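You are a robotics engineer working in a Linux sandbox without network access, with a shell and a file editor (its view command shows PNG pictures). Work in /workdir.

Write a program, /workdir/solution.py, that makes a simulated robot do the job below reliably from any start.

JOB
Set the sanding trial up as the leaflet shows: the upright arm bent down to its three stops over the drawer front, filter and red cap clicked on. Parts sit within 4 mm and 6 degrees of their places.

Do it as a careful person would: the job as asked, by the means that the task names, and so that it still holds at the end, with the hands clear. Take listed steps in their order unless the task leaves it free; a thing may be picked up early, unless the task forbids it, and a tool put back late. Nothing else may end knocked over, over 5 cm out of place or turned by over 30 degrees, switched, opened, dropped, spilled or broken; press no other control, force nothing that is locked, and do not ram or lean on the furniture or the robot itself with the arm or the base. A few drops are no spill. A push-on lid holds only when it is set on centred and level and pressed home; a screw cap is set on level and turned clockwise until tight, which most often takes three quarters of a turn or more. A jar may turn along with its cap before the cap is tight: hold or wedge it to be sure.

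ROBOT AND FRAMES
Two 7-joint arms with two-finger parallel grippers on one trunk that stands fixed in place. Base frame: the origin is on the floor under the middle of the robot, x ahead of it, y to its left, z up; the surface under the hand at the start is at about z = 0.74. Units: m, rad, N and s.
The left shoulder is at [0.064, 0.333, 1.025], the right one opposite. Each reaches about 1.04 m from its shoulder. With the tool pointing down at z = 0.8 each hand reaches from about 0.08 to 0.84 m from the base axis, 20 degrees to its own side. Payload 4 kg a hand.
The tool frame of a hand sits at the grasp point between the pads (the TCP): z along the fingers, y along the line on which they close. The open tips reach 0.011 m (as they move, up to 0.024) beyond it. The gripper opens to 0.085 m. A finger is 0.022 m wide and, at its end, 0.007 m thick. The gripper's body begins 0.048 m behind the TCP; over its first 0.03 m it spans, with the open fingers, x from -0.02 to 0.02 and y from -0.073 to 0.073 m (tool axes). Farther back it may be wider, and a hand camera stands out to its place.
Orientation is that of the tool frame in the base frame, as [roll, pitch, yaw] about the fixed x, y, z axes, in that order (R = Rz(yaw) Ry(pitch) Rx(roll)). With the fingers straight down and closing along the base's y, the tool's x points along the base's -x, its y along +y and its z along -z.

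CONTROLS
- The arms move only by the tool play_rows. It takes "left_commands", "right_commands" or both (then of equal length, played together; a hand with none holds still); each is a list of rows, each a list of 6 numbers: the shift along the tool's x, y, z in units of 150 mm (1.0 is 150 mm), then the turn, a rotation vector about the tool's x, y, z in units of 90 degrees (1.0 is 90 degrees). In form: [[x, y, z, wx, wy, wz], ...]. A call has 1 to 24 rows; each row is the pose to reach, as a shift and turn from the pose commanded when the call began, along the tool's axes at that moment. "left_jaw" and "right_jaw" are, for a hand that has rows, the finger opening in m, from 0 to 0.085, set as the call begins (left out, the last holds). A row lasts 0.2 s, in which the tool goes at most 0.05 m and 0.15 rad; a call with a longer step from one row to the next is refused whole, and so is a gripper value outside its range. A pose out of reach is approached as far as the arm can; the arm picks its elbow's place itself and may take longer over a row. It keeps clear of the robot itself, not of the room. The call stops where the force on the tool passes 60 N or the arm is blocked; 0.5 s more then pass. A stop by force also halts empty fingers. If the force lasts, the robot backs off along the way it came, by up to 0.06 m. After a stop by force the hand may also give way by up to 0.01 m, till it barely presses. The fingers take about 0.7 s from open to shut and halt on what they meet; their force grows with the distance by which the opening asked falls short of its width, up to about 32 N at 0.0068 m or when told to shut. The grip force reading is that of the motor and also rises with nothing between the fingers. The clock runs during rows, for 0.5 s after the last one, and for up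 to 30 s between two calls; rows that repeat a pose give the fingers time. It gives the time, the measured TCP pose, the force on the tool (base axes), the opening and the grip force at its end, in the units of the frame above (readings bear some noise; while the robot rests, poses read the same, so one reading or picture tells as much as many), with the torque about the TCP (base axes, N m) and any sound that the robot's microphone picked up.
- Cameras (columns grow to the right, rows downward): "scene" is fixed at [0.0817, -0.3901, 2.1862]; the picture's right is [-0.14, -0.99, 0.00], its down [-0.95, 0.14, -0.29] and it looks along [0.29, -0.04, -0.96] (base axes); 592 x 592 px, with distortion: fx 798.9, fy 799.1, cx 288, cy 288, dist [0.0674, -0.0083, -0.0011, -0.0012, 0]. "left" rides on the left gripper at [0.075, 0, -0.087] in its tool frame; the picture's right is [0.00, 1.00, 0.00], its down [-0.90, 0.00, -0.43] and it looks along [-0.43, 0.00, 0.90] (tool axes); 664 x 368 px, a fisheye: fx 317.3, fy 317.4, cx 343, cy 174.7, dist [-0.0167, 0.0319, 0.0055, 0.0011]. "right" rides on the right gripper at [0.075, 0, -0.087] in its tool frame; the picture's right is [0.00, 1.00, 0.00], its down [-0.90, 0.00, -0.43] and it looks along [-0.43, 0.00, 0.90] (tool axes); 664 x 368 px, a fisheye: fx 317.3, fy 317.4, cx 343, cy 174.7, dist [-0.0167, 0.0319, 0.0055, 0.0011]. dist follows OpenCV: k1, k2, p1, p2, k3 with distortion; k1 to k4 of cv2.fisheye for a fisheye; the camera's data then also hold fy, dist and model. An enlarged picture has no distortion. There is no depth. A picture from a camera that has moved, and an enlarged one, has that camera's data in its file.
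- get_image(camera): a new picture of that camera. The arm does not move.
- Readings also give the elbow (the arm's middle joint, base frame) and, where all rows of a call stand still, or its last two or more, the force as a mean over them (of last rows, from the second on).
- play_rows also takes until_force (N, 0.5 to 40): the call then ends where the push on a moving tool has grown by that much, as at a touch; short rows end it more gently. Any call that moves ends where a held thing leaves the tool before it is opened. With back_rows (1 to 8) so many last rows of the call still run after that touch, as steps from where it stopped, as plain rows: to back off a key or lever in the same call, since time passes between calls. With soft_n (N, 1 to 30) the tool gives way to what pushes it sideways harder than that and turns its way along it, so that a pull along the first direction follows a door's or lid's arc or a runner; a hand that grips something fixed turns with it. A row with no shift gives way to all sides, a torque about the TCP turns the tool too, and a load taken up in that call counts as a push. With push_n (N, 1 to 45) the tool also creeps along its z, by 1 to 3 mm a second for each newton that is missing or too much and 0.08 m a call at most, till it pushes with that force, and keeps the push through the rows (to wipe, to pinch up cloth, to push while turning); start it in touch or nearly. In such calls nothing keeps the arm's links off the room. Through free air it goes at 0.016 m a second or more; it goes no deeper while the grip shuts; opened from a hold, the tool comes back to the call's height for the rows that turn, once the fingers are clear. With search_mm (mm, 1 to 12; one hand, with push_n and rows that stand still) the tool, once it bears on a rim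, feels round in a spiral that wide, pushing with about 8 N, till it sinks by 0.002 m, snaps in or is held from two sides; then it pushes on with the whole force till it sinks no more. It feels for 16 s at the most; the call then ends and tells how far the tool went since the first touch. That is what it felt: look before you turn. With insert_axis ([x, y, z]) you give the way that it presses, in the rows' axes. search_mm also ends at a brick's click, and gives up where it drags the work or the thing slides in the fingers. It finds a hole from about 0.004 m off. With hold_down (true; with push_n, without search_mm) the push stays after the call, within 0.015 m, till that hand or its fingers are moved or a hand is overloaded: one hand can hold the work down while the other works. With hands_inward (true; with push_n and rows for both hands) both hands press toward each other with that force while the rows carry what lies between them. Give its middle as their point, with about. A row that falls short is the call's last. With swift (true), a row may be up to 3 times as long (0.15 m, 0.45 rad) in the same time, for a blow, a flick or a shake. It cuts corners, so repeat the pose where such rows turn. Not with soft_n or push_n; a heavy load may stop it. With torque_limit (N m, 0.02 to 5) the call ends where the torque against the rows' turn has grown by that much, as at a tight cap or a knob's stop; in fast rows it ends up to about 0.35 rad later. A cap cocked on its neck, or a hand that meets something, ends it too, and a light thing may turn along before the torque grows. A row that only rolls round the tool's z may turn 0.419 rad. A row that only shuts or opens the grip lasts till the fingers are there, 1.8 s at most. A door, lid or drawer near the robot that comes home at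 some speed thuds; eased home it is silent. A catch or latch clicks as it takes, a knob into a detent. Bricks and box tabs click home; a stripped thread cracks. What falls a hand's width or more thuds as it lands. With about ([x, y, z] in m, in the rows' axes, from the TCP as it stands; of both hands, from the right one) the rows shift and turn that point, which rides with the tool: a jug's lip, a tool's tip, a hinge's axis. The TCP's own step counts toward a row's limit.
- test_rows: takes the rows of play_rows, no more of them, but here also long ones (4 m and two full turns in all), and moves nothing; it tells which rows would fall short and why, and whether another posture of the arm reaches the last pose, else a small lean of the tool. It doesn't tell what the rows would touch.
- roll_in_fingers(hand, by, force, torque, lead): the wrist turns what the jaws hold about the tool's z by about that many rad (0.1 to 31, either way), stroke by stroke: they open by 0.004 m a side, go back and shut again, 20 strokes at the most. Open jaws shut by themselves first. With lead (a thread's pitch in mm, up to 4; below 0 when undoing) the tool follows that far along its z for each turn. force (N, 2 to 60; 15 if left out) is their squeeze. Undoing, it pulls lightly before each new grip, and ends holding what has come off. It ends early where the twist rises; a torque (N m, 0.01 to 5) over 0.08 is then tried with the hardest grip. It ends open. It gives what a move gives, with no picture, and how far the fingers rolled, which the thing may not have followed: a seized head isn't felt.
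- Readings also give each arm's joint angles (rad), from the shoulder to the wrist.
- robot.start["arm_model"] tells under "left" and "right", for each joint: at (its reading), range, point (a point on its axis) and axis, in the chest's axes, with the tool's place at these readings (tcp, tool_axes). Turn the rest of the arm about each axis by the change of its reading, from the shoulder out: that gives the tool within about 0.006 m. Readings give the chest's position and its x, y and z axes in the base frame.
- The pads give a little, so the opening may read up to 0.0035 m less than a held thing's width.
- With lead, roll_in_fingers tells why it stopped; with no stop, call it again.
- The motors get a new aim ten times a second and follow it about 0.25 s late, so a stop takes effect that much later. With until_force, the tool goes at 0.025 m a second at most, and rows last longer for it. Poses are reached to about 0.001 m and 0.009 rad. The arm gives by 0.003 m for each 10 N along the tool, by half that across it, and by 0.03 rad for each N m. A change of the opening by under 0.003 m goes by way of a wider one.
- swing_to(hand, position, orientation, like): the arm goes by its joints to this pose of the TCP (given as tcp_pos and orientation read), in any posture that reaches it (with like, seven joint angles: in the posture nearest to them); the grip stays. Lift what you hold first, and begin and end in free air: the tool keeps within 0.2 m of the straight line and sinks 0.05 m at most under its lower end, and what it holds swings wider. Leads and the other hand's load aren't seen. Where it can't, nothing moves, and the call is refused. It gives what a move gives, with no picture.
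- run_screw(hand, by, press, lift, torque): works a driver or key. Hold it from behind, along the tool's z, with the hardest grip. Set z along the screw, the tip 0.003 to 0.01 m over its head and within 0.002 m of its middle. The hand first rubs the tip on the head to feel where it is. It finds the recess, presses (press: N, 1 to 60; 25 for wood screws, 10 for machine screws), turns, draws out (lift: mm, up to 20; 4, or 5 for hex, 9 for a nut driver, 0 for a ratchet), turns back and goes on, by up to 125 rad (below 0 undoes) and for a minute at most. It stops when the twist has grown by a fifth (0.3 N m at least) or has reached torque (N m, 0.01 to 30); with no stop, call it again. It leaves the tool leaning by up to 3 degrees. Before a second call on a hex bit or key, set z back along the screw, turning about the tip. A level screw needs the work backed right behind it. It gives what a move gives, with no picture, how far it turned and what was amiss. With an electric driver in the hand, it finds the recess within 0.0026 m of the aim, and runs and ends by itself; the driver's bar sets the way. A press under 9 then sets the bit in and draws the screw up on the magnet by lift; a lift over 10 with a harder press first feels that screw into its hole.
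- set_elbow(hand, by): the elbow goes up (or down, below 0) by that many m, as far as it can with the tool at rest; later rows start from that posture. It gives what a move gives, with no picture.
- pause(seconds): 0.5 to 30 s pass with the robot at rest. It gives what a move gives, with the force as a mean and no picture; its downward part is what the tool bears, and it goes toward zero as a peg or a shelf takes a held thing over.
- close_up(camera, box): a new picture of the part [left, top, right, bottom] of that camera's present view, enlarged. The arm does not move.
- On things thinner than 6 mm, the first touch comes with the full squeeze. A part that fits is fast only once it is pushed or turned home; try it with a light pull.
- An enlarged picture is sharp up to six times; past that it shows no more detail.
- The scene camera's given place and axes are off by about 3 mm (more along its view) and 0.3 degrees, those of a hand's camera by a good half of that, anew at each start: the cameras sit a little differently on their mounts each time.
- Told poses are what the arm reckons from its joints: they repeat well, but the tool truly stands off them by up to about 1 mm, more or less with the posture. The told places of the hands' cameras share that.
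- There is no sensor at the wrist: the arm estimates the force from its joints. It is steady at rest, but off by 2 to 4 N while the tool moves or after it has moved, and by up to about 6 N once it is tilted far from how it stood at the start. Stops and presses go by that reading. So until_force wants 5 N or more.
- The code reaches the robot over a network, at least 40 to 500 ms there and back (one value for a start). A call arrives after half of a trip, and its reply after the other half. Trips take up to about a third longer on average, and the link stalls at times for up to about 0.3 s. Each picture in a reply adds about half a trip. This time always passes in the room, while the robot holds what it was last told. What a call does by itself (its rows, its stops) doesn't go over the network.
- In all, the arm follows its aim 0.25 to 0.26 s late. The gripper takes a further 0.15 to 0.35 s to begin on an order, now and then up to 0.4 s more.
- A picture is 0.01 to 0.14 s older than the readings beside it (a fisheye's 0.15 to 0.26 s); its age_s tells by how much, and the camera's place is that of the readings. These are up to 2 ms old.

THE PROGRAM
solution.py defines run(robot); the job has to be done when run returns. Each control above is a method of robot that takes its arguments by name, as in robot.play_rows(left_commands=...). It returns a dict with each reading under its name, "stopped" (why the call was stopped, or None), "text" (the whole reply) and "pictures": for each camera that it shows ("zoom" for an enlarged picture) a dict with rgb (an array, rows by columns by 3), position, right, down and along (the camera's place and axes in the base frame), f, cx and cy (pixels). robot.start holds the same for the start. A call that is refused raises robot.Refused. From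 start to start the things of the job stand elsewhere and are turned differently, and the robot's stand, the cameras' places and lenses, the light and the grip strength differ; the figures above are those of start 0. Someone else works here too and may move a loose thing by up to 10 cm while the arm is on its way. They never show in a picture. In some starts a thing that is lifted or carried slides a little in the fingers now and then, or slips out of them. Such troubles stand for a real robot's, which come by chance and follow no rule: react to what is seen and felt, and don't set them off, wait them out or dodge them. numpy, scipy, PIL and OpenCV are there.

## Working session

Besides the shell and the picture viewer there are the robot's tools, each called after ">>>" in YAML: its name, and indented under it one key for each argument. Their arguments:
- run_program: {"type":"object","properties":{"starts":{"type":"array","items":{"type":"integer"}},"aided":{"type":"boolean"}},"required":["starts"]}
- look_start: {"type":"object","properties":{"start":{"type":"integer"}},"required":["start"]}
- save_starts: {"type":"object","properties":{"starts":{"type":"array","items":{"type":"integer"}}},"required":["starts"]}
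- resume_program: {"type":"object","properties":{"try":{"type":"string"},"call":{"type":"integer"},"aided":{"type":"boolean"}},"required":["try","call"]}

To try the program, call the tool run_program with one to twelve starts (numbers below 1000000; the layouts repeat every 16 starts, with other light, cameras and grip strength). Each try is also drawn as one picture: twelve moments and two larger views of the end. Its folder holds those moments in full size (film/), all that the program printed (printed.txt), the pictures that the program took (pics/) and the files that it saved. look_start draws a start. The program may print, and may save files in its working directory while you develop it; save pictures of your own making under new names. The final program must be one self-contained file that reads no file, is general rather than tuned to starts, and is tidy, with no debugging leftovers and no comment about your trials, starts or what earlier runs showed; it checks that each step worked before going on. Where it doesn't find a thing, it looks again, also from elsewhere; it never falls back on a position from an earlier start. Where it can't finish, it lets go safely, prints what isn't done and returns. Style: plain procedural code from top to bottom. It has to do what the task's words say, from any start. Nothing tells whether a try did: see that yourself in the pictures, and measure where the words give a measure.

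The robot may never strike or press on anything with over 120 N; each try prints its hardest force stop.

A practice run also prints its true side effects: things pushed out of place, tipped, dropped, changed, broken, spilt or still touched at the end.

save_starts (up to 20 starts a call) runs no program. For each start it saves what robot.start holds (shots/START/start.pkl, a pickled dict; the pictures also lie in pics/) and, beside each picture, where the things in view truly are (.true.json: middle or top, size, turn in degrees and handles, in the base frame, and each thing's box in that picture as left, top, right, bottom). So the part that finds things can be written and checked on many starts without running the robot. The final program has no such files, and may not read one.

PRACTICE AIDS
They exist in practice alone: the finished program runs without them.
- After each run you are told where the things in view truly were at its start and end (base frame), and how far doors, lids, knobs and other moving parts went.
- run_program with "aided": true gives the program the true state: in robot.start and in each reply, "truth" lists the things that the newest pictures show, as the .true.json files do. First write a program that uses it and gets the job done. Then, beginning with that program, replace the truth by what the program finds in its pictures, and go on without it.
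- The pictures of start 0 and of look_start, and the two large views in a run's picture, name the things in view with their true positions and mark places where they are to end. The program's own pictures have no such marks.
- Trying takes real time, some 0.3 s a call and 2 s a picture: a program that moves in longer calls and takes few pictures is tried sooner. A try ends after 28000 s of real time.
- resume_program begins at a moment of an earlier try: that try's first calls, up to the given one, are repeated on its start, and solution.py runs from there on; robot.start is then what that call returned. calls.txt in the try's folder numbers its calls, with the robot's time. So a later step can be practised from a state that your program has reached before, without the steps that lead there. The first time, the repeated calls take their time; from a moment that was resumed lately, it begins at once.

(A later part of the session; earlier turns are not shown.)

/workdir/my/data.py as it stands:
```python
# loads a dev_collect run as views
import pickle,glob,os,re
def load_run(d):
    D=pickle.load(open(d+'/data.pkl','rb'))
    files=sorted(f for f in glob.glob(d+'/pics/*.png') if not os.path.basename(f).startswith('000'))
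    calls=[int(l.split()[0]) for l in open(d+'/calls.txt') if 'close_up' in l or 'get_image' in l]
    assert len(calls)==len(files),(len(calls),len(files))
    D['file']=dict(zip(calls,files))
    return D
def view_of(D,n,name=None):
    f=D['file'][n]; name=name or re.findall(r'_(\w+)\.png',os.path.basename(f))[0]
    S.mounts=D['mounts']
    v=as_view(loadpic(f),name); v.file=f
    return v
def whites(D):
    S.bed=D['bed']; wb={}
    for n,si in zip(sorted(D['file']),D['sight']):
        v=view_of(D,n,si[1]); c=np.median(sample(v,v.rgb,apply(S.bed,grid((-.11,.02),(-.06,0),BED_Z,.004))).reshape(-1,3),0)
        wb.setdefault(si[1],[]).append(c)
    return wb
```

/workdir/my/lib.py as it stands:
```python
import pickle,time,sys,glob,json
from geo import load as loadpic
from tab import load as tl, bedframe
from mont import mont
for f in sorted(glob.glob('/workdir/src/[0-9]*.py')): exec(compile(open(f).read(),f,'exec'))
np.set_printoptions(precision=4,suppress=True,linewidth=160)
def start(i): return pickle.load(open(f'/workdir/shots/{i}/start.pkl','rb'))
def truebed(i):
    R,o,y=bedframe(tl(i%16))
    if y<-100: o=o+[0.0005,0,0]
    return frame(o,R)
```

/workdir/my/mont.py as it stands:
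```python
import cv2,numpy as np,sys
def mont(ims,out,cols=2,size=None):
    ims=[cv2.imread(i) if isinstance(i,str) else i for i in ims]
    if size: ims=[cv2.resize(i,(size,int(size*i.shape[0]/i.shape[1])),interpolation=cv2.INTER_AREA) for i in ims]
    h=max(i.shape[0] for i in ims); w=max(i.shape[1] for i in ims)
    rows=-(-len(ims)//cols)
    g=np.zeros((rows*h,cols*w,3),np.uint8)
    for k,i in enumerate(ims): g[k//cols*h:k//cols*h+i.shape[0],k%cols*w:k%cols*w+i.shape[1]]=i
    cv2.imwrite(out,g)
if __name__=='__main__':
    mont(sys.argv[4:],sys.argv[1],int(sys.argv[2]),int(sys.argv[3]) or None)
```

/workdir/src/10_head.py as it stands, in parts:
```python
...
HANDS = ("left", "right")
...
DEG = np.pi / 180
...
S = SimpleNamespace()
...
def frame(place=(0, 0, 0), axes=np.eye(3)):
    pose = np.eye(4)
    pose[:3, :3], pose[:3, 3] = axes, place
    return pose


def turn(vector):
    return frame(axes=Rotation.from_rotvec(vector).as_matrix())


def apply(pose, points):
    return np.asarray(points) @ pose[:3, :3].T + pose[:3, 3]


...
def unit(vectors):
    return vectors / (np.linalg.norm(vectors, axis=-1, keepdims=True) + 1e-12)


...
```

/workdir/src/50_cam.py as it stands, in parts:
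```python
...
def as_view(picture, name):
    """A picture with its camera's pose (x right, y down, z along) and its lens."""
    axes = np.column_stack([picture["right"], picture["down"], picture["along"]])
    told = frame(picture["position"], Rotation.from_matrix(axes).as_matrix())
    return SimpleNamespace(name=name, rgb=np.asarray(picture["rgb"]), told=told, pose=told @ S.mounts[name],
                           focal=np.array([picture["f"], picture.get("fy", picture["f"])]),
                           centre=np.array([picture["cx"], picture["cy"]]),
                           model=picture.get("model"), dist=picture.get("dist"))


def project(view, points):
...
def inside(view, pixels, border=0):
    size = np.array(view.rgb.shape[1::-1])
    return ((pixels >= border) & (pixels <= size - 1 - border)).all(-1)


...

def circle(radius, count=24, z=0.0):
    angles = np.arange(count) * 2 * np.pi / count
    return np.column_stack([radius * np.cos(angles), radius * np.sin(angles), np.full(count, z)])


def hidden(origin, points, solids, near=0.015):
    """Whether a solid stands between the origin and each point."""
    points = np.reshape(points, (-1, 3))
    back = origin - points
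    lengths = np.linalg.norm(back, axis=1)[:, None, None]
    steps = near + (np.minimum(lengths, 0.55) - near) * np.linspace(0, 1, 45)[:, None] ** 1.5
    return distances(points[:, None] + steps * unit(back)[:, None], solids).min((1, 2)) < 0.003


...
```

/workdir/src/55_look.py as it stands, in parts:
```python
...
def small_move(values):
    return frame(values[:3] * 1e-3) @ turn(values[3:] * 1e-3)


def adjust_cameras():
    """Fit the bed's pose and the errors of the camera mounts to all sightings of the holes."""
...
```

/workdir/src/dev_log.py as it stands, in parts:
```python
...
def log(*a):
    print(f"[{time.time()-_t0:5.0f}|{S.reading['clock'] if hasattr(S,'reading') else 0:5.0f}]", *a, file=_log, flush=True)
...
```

View /workdir/my/b.png

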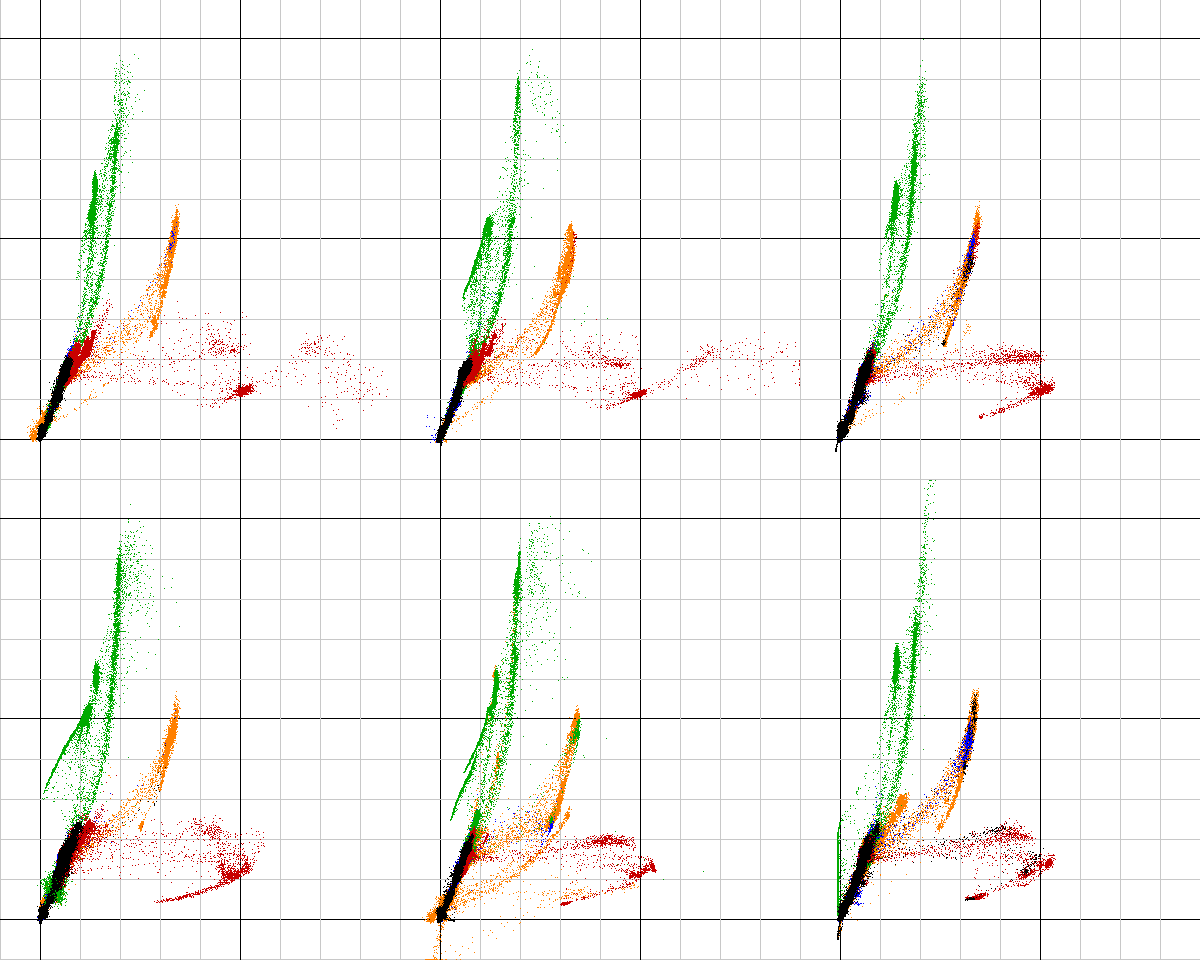

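```bash
cd /workdir && cat > my/t9.py <<'E'
import sys; sys.path.insert(0,'my')
exec(open('my/lib.py').read()); exec(open('my/data.py').read())
out=[]
for s in (0,2,9,10,14,15):
    D=load_run(f'runs/007_start{s}'); wb=whites(D)
    for t,ns in D['parts']:
        if t['name'][0] not in 'pd': continue
        for n,h in ns[:1]:
            v=view_of(D,n,h); g=np.median(wb[h],0)
            im=(cv2.GaussianBlur(v.rgb.astype(np.float32),(0,0),1.5)+4)/(g+4)
            a,b,l=np.log(im[...,0]/im[...,1]),np.log(im[...,1]/im[...,2]),np.log(im[...,1])
            out.append(v.rgb[...,::-1])
            out.append(cv2.applyColorMap(np.clip((b+.1)/.6*255,0,255).astype(np.uint8),cv2.COLORMAP_JET))
            out.append(cv2.applyColorMap(np.clip((l+1.5)/2.4*255,0,255).astype(np.uint8),cv2.COLORMAP_JET))
mont(out,'my/b.png',6,250)
E
python3 my/t9.py
```

```text
(no output)
```

View /workdir/my/b.png

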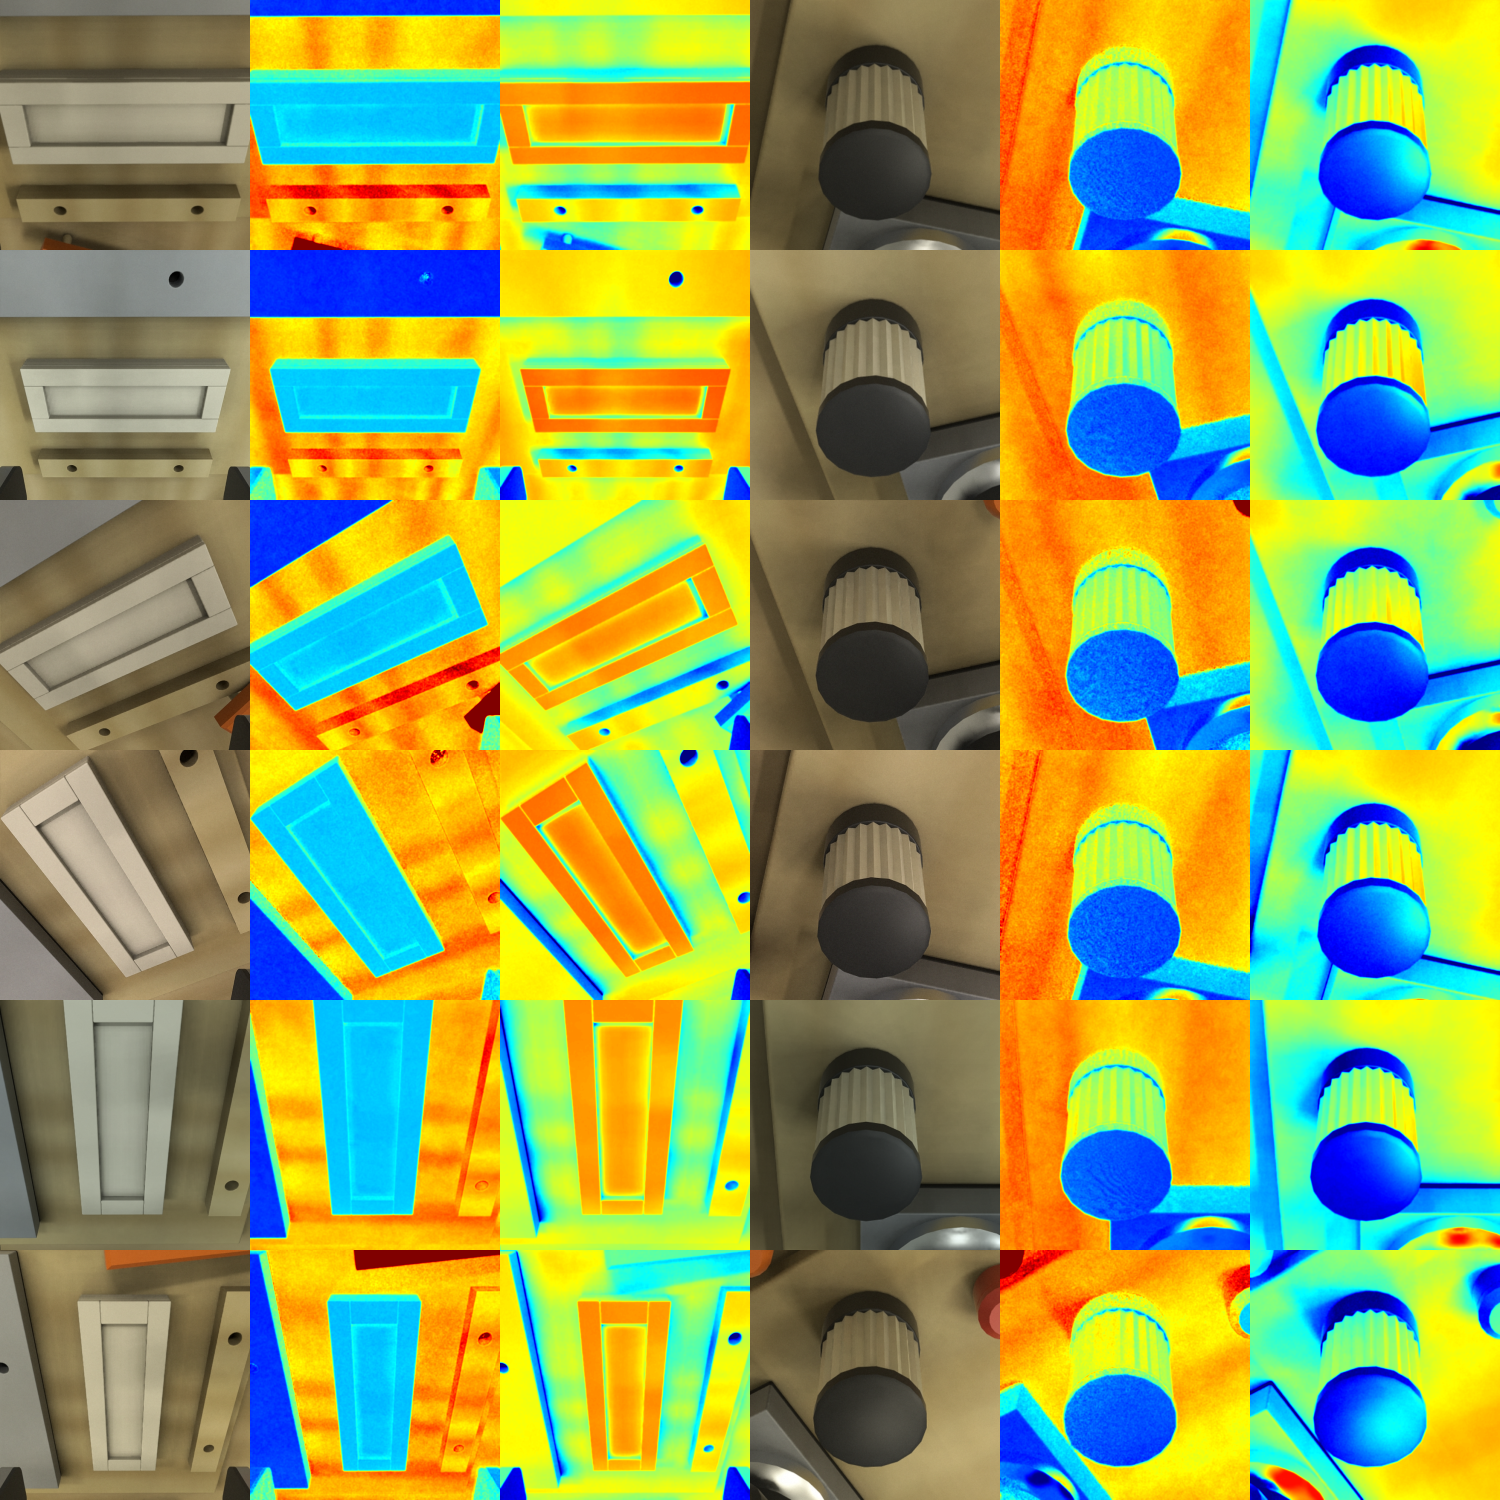

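```bash
cd /workdir && cat > src/60_fit.py <<'E'
# ---------------------------------------------------------------- measuring a part

def ramp(values, low, high):
    return np.clip((values - low) / (high - low), 0, 1)


def likeness(view, colour):
    """An image that steps up by about one on the way into a thing of this colour."""
    if colour not in view.maps:
        raw = cv2.GaussianBlur(view.rgb.astype(np.float32), (0, 0), 1.2 if view.model is None else 0.6)
        red, green, blue = np.moveaxis(np.log((raw + 4) / S.greys[view.name]), 2, 0)
        warm, yellow = red - green, green - blue
        golden = ramp(yellow - 1.3 * warm, 0.25, 0.5)
        view.maps[colour] = {
            "orange": lambda: ramp(warm, 0.28, 0.52) * ramp(yellow - 0.68 * warm, -0.15, 0) * (1 - golden),
            "red": lambda: ramp(warm, 0.35, 0.7) * ramp(0.68 * warm - yellow, -0.1, 0.05),
            "gold": lambda: np.maximum(golden, ramp(raw[..., :2].min(2), 235, 250)),
            "white": lambda: 2 * np.maximum(green, -0.4) - 6 * np.clip(yellow - 0.1, 0, 0.2),
            "black": lambda: np.maximum(-1.2 * green, -0.2) - 2.5 * np.clip(yellow, 0, 0.35),
            "pale": lambda: ramp(yellow, 0.3, 0.15),
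            "beech": lambda: ramp(warm, 0.15, 0.27),
        }[colour]().astype(np.float32)
    return view.maps[colour]


def outline(view, pieces, pose):
    """Points of the part that lie on its outline in this view, with the outline's normals."""
    points, normals = [], []
    for piece in pieces:
        pixels = project(view, apply(pose, piece))
        hull = cv2.convexHull(pixels.astype(np.float32), returnPoints=False)[:, 0]
        sides = pixels[np.roll(hull, -1)] - pixels[hull]
        ends = np.append(0, np.cumsum(np.linalg.norm(sides, axis=1) ** 0.8 + 1e-6))
        side, share = np.divmod(np.interp((np.arange(72) + 0.5) / 72 * ends[-1], ends, np.arange(len(ends))), 1)
        side = side.astype(int)
        points.append(piece[hull[side]] + share[:, None] * (piece[np.roll(hull, -1)[side]] - piece[hull[side]]))
        normals.append(unit(sides[side] @ [[0, -1], [1, 0]]))
    return np.vstack(points), np.vstack(normals)


def find_edges(view, kind, pose, reach):
    """For points on the part's outline, the strongest edge within reach along the normal."""
    points, normals = outline(view, kind.pieces, pose)
    places = apply(pose, points)
    pixels = project(view, places)
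    scale = view.focal[0] / np.linalg.norm(places - view.pose[:3, 3], axis=1)
    offsets = np.linspace(-1, 1, 61) * (reach + 0.001)
    probes = pixels[:, None] + normals[:, None] * (scale[:, None] * offsets)[..., None]
    profiles = cv2.remap(likeness(view, kind.colour), probes.astype(np.float32), None, cv2.INTER_LINEAR,
                         borderMode=cv2.BORDER_REPLICATE)
    span = max(1, int(round(max(0.0004, 1.5 / scale.mean()) / (offsets[1] - offsets[0]))))
    drops = cv2.blur(profiles[:, :-2 * span] - profiles[:, 2 * span:], (2 * span + 1, 1))
    best = (drops * (1 - 0.3 * np.abs(offsets[span:-span]) / offsets[-1])).argmax(1)
    miss = offsets[span:-span][best]
    targets = pixels + normals * (scale * miss)[:, None]
    shown = inside(view, pixels, 3)
    return SimpleNamespace(view=view, points=points, normals=normals, scale=scale, targets=targets, miss=miss,
                           shown=shown, weights=ramp(drops.max(1), 0.1, 0.35) * shown)


def support(view, kind, pose):
    """The share of the part's outline that the picture bears out."""
    edges = find_edges(view, kind, pose, 0.001)
    near = np.exp(-(edges.miss / max(0.0006, 1.5 / edges.scale.mean())) ** 2)
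    return (edges.weights * near).sum() / max(edges.shown.sum(), 0.6 * len(near))


def fit_pose(views, kind, pose, reaches=(0.008, 0.006, 0.004, 0.003, 0.002, 0.001, 0.001), prior=None):
    """Move the pose until the part's outline lies on the edges in all views. The prior, if any,
    gives further residuals for a pose."""
    about = frame(Z * kind.height / 2)
    for reach in reaches:
        found = [find_edges(view, kind, pose, reach) for view in views]
        weights = np.concatenate([edges.weights for edges in found])

        def moved(change):
            return pose @ about @ small_move(change) @ np.linalg.inv(about)

        def misses(change):
            return np.concatenate([((project(e.view, apply(moved(change), e.points)) - e.targets) * e.normals).sum(1)
                                   / e.scale * 1e3 for e in found] + ([prior(moved(change))] if prior else []))

        start = misses(np.zeros(6))
        rates = np.column_stack([(misses(step * 0.1) - start) / 0.1 for step in np.eye(6)])
        change = np.zeros(6)
        for _ in range(6):
            left = (start + rates @ change)[:len(weights)]
            trust = np.append(weights / (1 + (left / (250 * reach)) ** 2), np.ones(len(start) - len(weights)))
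            change = -np.linalg.solve(rates.T @ (rates * trust[:, None]) + np.diag([1e-2] * 3 + [4e-5] * 3),
                                      rates.T @ (trust * start))
        pose = moved(change)
    return pose
E
cat > src/15_kinds.py <<'E'
# ---------------------------------------------------------------- the loose parts

def circle(radius, count=24, z=0.0):
    angles = np.arange(count) * 2 * np.pi / count
    return np.column_stack([radius * np.cos(angles), radius * np.sin(angles), np.full(count, z)])


def turned(*profile):
    """Corner points of a round body with these (radius, height) steps."""
    return np.vstack([circle(radius, 36, z) for radius, z in profile])


def squared(*profile):
    """Corner points of a square body with these (half length, half width, height) steps."""
    return np.array([(a * x, b * y, z) for x, y, z in profile for a in (-1, 1) for b in (-1, 1)])


KINDS = {
    "fence": SimpleNamespace(colour="orange", height=0.016, pieces=[squared((0.07, 0.008, 0), (0.07, 0.008, 0.016))]),
    "dog": SimpleNamespace(colour="orange", height=0.016, pieces=[turned((0.008, 0), (0.008, 0.013), (0.0055, 0.016))]),
    "drawer": SimpleNamespace(colour="white", height=0.018, pieces=[squared((0.075, 0.029, 0.018))]),
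    "filter": SimpleNamespace(colour="black", height=0.05, pieces=[turned((0.0155, 0.045), (0.0155, 0.05)), turned((0.0155, 0), (0.0155, 0.011))]),
    "ring": SimpleNamespace(colour="gold", height=0.012, pieces=[turned((0.018, 0), (0.018, 0.012))]),
    "cap": SimpleNamespace(colour="red", height=0.018, pieces=[turned((0.009, 0), (0.009, 0.015), (0.0065, 0.018))]),
}


E
python3 - <<'E'
import re
p='/workdir/src/50_cam.py'; s=open(p).read()
a=s.index('def circle('); b=s.index('def hidden(')
s=s[:a]+s[b:]
s=s.replace('model=picture.get("model"), dist=picture.get("dist"))','model=picture.get("model"), dist=picture.get("dist"), maps={})')
open(p,'w').write(s)
E
cat >> my/data.py <<'E'
NAMES={'bench dog':'dog','back fence':'fence','primed drawer front':'drawer','ring weight':'ring','keeper cap':'cap','dust filter':'filter'}
def overlay(v,kind,pose,crop=True):
    im=v.rgb[...,::-1].copy()
    p,n=outline(v,kind.pieces,pose); px=project(v,apply(pose,p))
    for q in px: cv2.circle(im,tuple((q*16).astype(int)),20,(0,255,0),-1,cv2.LINE_AA,4)
    if crop:
        c=(px.min(0)+px.max(0))/2; h=np.ptp(px,axis=0).max()*.62
        M=np.array([[1,0,h-c[0]],[0,1,h-c[1]]])*(200/h); im=cv2.warpAffine(im,M,(400,400),flags=cv2.INTER_LINEAR)
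    return im
def setup(D):
    wb=whites(D); S.greys={h:np.median(c,0)+4 for h,c in wb.items()}
E
cat > my/t10.py <<'E'
import sys; sys.path.insert(0,'my')
exec(open('my/lib.py').read()); exec(open('my/data.py').read())
out={}
for s in (0,2,9,10,14,15):
    D=load_run(f'runs/007_start{s}'); setup(D)
    for t,ns in D['parts']:
        name=NAMES[t['name']]; k=KINDS[name]; vs=[view_of(D,n,h) for n,h in ns]
        c=np.array(t['centre']); t0=time.time()
        if name=='fence': axes=[turn(Z*t['yaw']*DEG)@turn(X*r*DEG) for r in (0,30,60)]
        elif name=='drawer': axes=[turn(Z*t['yaw']*DEG)]
        elif name=='filter': axes=[np.eye(4)]
        else: axes=[np.eye(4),turn(X*np.pi)]+[turn(Z*y*DEG)@turn(X*(90 if name!='ring' else 40)*DEG) for y in range(0,360,60)]
        res=[]
        for A in axes:
            p=fit_pose(vs,k,frame(c)@A@frame(-Z*(0.002 if name in('dog','fence') else k.height/2)))
            res.append((np.mean([support(v,k,p) for v in vs]),p))
        res.sort(key=lambda r:-r[0]); q,p=res[0]
        cc=apply(p,Z*(0.002 if name in('dog','fence') else k.height/2))
        print(s,name,np.round([r[0] for r in res],2),'err',np.round((cc-c)*1e3,1),'tilt %.1f'%np.degrees(np.arccos(p[2,2])),t['tilt'],'%.1fs'%(time.time()-t0))
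        out.setdefault(name,[]).extend(overlay(v,k,p) for v in vs)
pickle.dump(out,open('/tmp/ov.pkl','wb'))
mont([o for k in out for o in out[k][2:6]],'my/b.png',4,400)
E
python3 my/t10.py
```

```text
0 dog [0.76 0.74 0.63 0.62 0.56 0.55 0.42 0.42] err [-0.4  3.  -1. ] tilt 11.7 0 0.2s
0 fence [0.65 0.63 0.63] err [-5.3 -0.8  1.4] tilt 32.1 0 0.1s
0 drawer [0.97] err [-0.   1.2 -2. ] tilt 0.6 0 0.1s
0 ring [0.79 0.78 0.78 0.78 0.78 0.65 0.6  0.57] err [-0.2  0.8 -2.1] tilt 2.4 0 0.2s
0 ring [0.77 0.76 0.61 0.61 0.61 0.61 0.6  0.57] err [-0.1  0.9 -1.9] tilt 39.6 41 0.2s
0 cap [0.64 0.64 0.44 0.41 0.41 0.4  0.32 0.32] err [0.4 0.4 0.7] tilt 1.5 180 0.2s
0 filter [0.63] err [-0.1  0.9 -2.2] tilt 0.1 0 0.1s
2 dog [0.7  0.68 0.47 0.47 0.45 0.44 0.44 0.43] err [ 0.8  0.4 -0.5] tilt 8.1 0 0.2s
2 fence [0.65 0.65 0.62] err [  2.2  -0.9 -11.1] tilt 16.1 90 0.1s
2 drawer [0.95] err [-0.   0.1 -2. ] tilt 0.3 0 0.1s
2 ring [0.85 0.85 0.85 0.85 0.84 0.52 0.52 0.5 ] err [ 0.6  0.7 -1.6] tilt 156.2 23 0.2s
2 ring [0.74 0.73 0.65 0.6  0.57 0.57 0.57 0.57] err [ 0.1 -0.2 -2.1] tilt 23.2 21 0.2s
2 cap [0.66 0.66 0.46 0.45 0.43 0.41 0.39 0.39] err [ 0.4 -0.5 -1.3] tilt 177.0 180 0.1s
2 filter [0.63] err [ 0.6  0.3 -1.7] tilt 0.0 0 0.1s
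9 dog [0.63 0.62 0.52 0.51 0.47 0.44 0.44 0.32] err [-1.4 -0.   3. ] tilt 102.2 90 0.1s
9 dog [0.74 0.74 0.51 0.51 0.5  0.49 0.49 0.41] err [-0.   0.6 -1.5] tilt 3.0 0 0.1s
9 fence [0.87 0.75 0.74] err [-0.7  1.5 -2.9] tilt 13.6 11 0.1s
9 drawer [0.83] err [-0.3  0.6 -2.7] tilt 1.5 0 0.1s
9 ring [0.81 0.81 0.81 0.81 0.76 0.65 0.64 0.63] err [-0.3  0.4 -1.6] tilt 2.2 0 0.2s
9 ring [0.85 0.85 0.85 0.85 0.84 0.84 0.69 0.68] err [ 0.3  0.7 -2.4] tilt 0.5 0 0.2s
9 cap [0.79 0.79 0.57 0.54 0.54 0.53 0.5  0.49] err [-0.   0.3 -4.3] tilt 176.1 0 0.2s
9 filter [0.65] err [-0.3  0.6 -2.3] tilt 0.3 0 0.1s
10 dog [0.76 0.75 0.54 0.53 0.52 0.52 0.51 0.46] err [-0.4  0.4 -1.6] tilt 8.6 0 0.2s
10 fence [0.67 0.64 0.4 ] err [ 2.1 -3.1 -9.7] tilt 15.7 90 0.1s
10 drawer [0.92] err [-0.  -0.  -1.9] tilt 0.1 0 0.1s
10 ring [0.82 0.82 0.82 0.82 0.82 0.81 0.81 0.38] err [ 0.4 -0.5 -1.5] tilt 1.2 0 0.2s
10 ring [0.84 0.84 0.84 0.83 0.83 0.68 0.66 0.63] err [ 0.6 -0.2 -2.1] tilt 178.4 0 0.2s
10 cap [0.74 0.68 0.68 0.6  0.57 0.56 0.37 0.36] err [ 0.5  0.1 -2.6] tilt 92.3 89 0.2s
10 filter [0.6] err [ 1.2  0.6 -0.6] tilt 0.2 0 0.1s
14 dog [0.59 0.56 0.52 0.49 0.45 0.43 0.42 0.41] err [-5.3  1.9 -6.7] tilt 45.5 119 0.1s
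14 dog [0.75 0.75 0.55 0.54 0.52 0.52 0.51 0.51] err [ 2.3 -1.8  6.9] tilt 176.7 0 0.2s
14 fence [0.32 0.3  0.3 ] err [  9.1   2.3 -10.8] tilt 44.4 135 0.1s
14 drawer [0.98] err [-1.5 -0.4 -0.8] tilt 0.4 0 0.1s
14 ring [0.5  0.49 0.49 0.49 0.49 0.49 0.47 0.42] err [-1.2 -1.3 -1.5] tilt 7.3 0 0.2s
14 ring [0.82 0.82 0.82 0.82 0.82 0.57 0.53 0.52] err [ 2.  -1.  -1.4] tilt 2.7 0 0.2s
14 cap [0.89 0.89 0.56 0.55 0.54 0.48 0.46 0.45] err [ 2.6 -0.9 -4.5] tilt 177.4 0 0.2s
14 filter [0.65] err [ 2.7 -0.6 -1.9] tilt 0.1 0 0.1s
15 dog [0.73 0.56 0.51 0.47 0.45 0.42 0.42 0.4 ] err [ 1.5 -1.1 -1.7] tilt 102.0 90 0.2s
15 dog [0.74 0.74 0.51 0.51 0.5  0.5  0.43 0.39] err [ 0.5 -1.7  6.7] tilt 177.4 0 0.2s
15 fence [0.64 0.64 0.62] err [-4.  -0.4  3. ] tilt 92.3 8 0.1s
15 drawer [0.89] err [ 0.5 -0.7 -2.4] tilt 0.8 0 0.1s
15 ring [0.83 0.83 0.82 0.82 0.82 0.69 0.69 0.58] err [ 0.9 -1.3 -2.2] tilt 1.8 0 0.2s
15 ring [0.8  0.8  0.8  0.8  0.66 0.64 0.62 0.59] err [ 0.2 -1.2 -2.8] tilt 2.7 0 0.2s
15 cap [0.85 0.84 0.55 0.55 0.54 0.48 0.46 0.43] err [ 0.8 -1.5 -2.1] tilt 3.2 0 0.2s
15 filter [0.6] err [ 1.  -1.4 -1.9] tilt 0.2 0 0.1s
```

View /workdir/my/b.png

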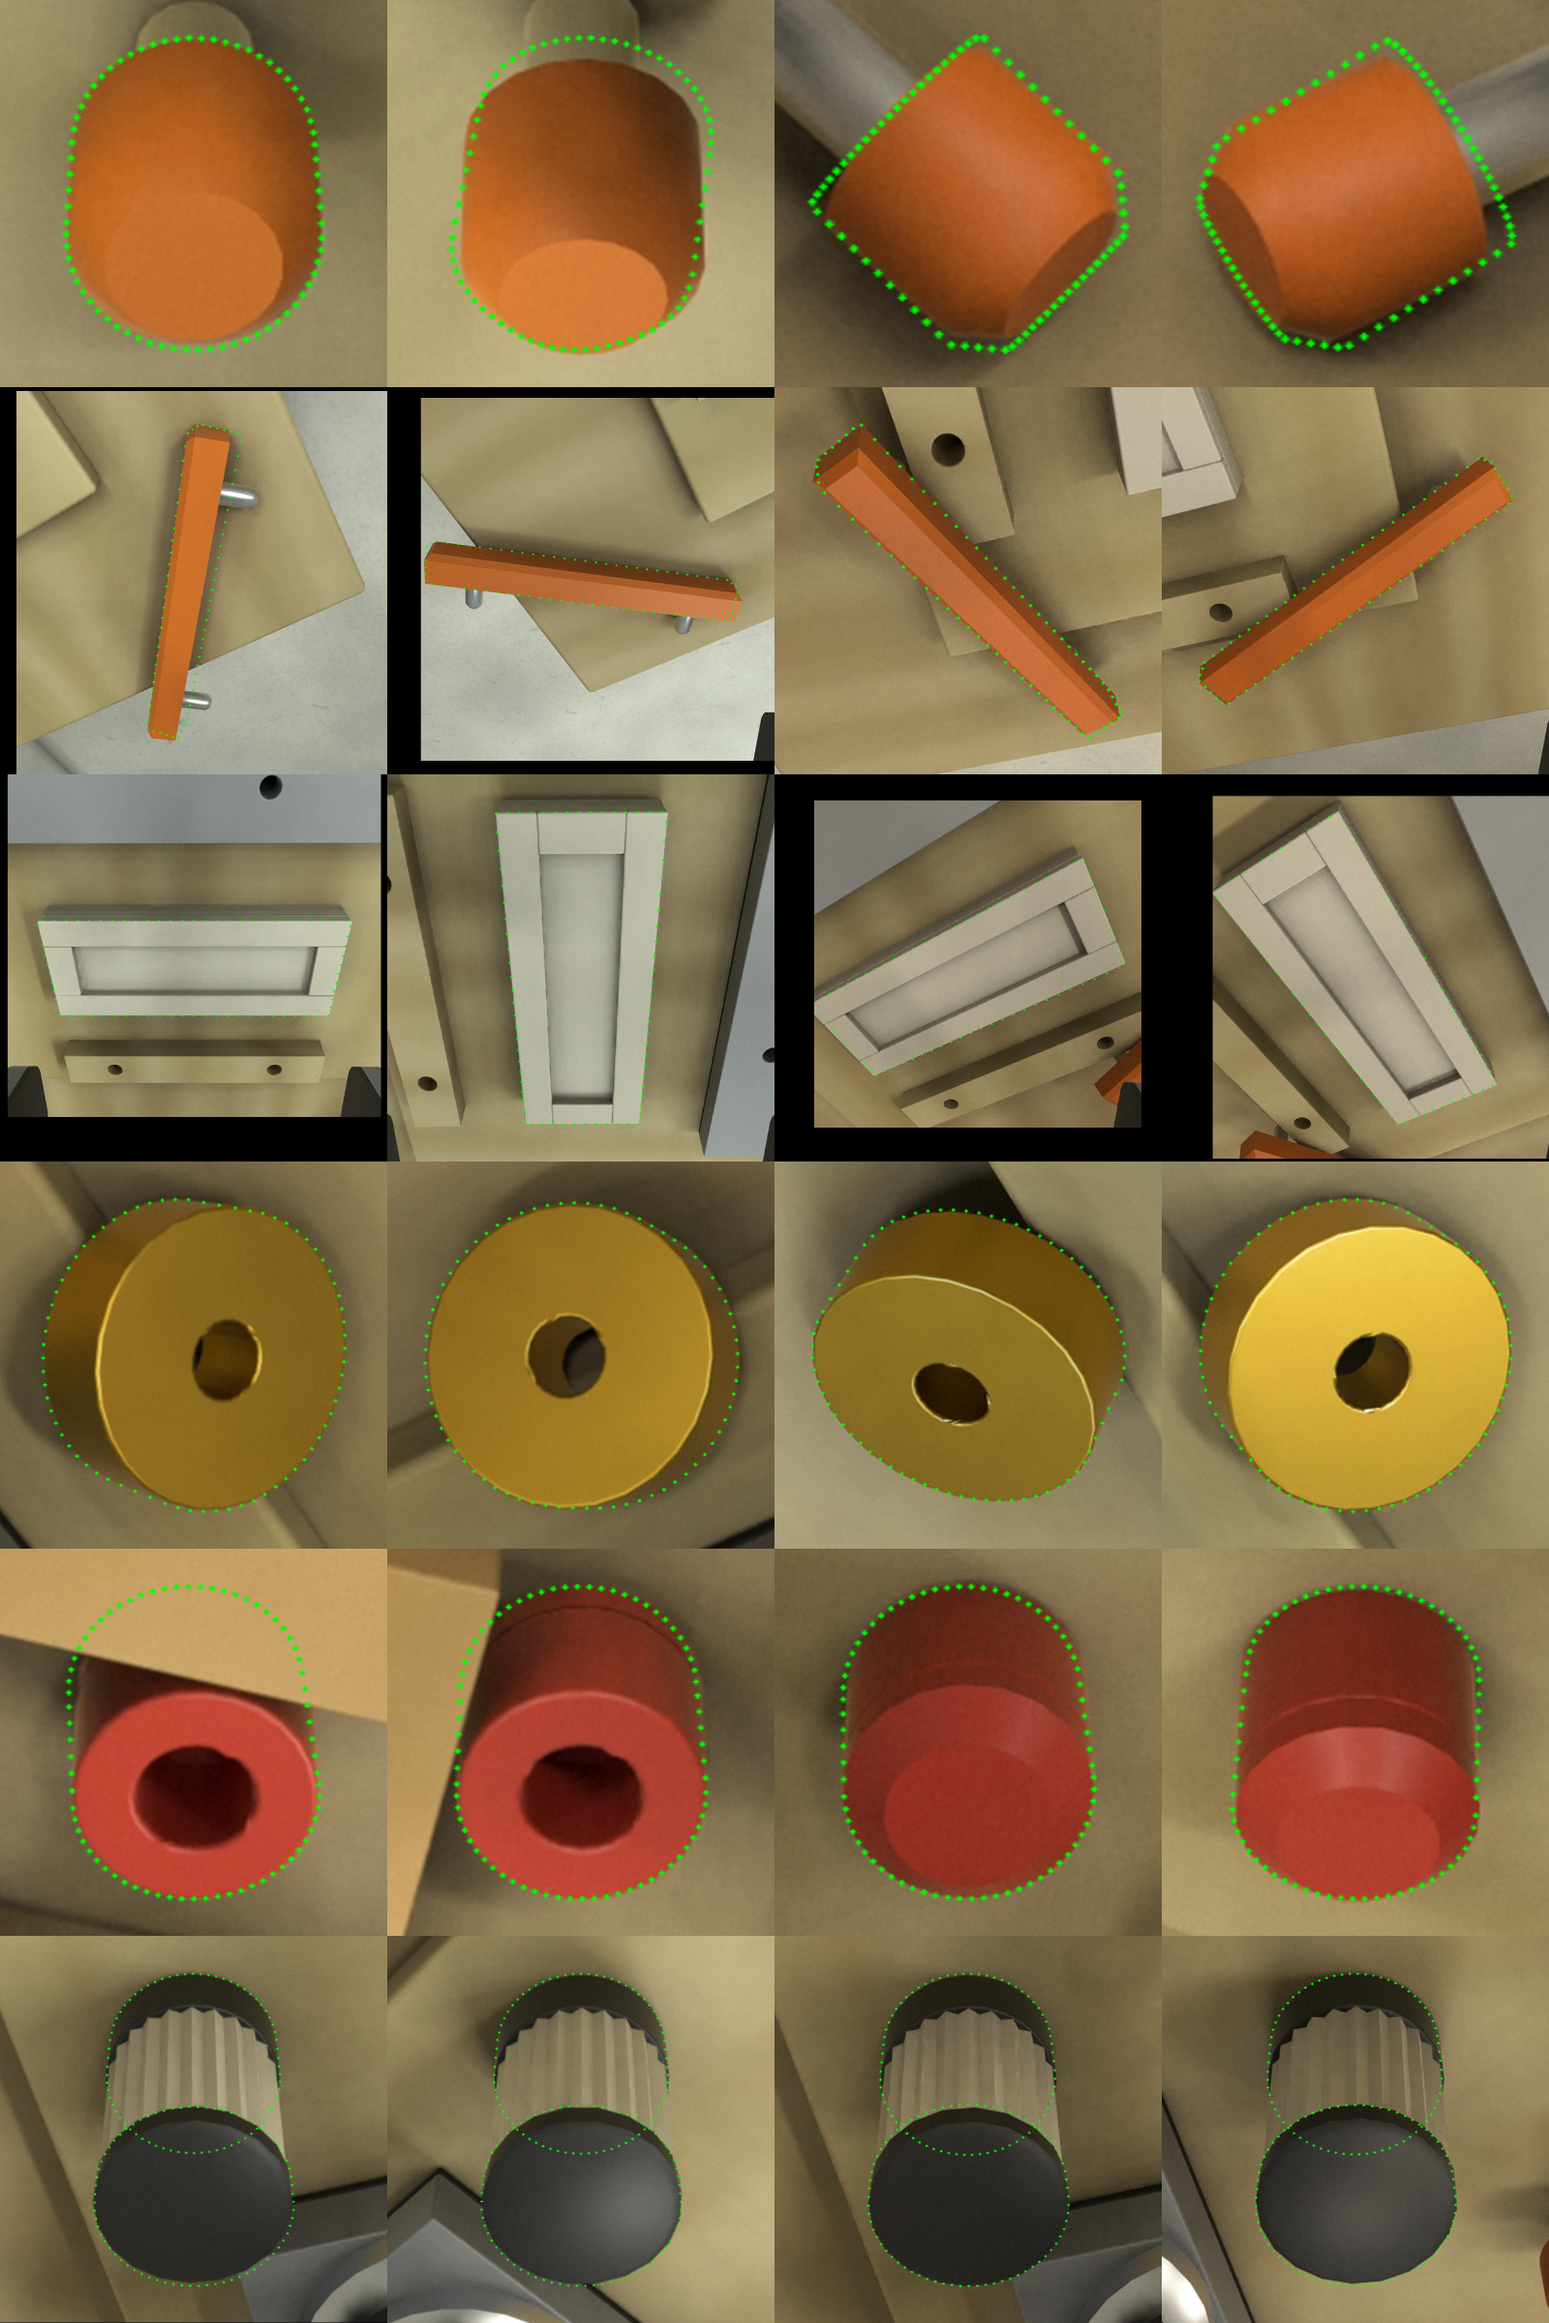

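```bash
cd /workdir && cat >> my/data.py <<'E'
def recal(D):
    S.bed=D['bed']; S.mounts=D['mounts']; S.sightings=[]
    for n,(_,name,told,h,p,f,c) in zip(sorted(D['file']),D['sight']):
        v=view_of(D,n,name); h=h.copy(); h[:,2]=BED_Z; S.sightings.append((v,h,p))
    adjust_cameras(); D['bed']=S.bed
E
cat > my/t11.py <<'E'
import sys; sys.path.insert(0,'my')
exec(open('my/lib.py').read()); exec(open('my/data.py').read())
for BED_Z in (0.768,0.770):
  for s in (0,2,9,10,14,15):
    D=load_run(f'runs/007_start{s}'); recal(D)
    print(BED_Z,s,(S.bed-truebed(s))[:2,3]*1e3,[(S.mounts[h][:3,3]*1e3).round(1) for h in HANDS])
ims=[]
for s,nm in ((9,'dog'),(15,'dog'),(14,'dog'),(10,'cap'),(14,'fence'),(10,'fence')):
    D=load_run(f'runs/007_start{s}')
    t,ns=[p for p in D['parts'] if NAMES[p[0]['name']]==nm and p[0]['tilt']>5][0]
    for n,h in ns:
        v=view_of(D,n,h); im=v.rgb[...,::-1]
        if nm!='fence':
            c=project(v,t['centre']); im=cv2.warpAffine(im,np.array([[1,0,170-c[0]],[0,1,170-c[1]]])*1.3,(442,442),flags=cv2.INTER_CUBIC)
        else: im=cv2.resize(im,(442,442))
        ims.append(im)
mont(ims,'my/b.png',4)
E
python3 my/t11.py
```

```text
0.768 0 [-0.8797  1.4084] [array([ 0., -0., -0.]), array([ 0.2, -0.7, -1.8])]
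0.768 2 [0.3027 0.0451] [array([-0.4,  0.1, -0.8]), array([ 0.3, -0.8,  1.6])]
0.768 9 [0.0945 0.1379] [array([-0.6,  0.5, -1.1]), array([0., 0., 0.])]
0.768 10 [ 0.4665 -0.0208] [array([-1.2, -0.2, -5.7]), array([-2.4,  0.6,  0.4])]
0.768 14 [0.7983 1.1586] [array([-0.,  0., -0.]), array([-1.2,  1.2, -2.6])]
0.768 15 [ 0.9624 -0.4024] [array([ 1.6, -1.6, -1.9]), array([ 0.8, -0.8, -0.4])]
0.77 0 [-0.8261  1.4971] [array([0., 0., 0.]), array([ 0.2,  0.4, -3.4])]
0.77 2 [0.2052 0.1971] [array([-0.4,  1.3, -2.4]), array([ 0.4,  0.2, -0.1])]
0.77 9 [-0.0514  0.1669] [array([-0.6,  1.7, -2.7]), array([-0.,  0.,  0.])]
0.77 10 [0.4073 0.0802] [array([-1.2,  1. , -7.3]), array([-2.4,  1.7, -1.2])]
0.77 14 [0.8511 1.2466] [array([ 0.,  0., -0.]), array([-1.2,  2.3, -4.2])]
0.77 15 [ 0.815  -0.3601] [array([ 1.7, -0.4, -3.5]), array([ 0.8,  0.4, -2. ])]
```

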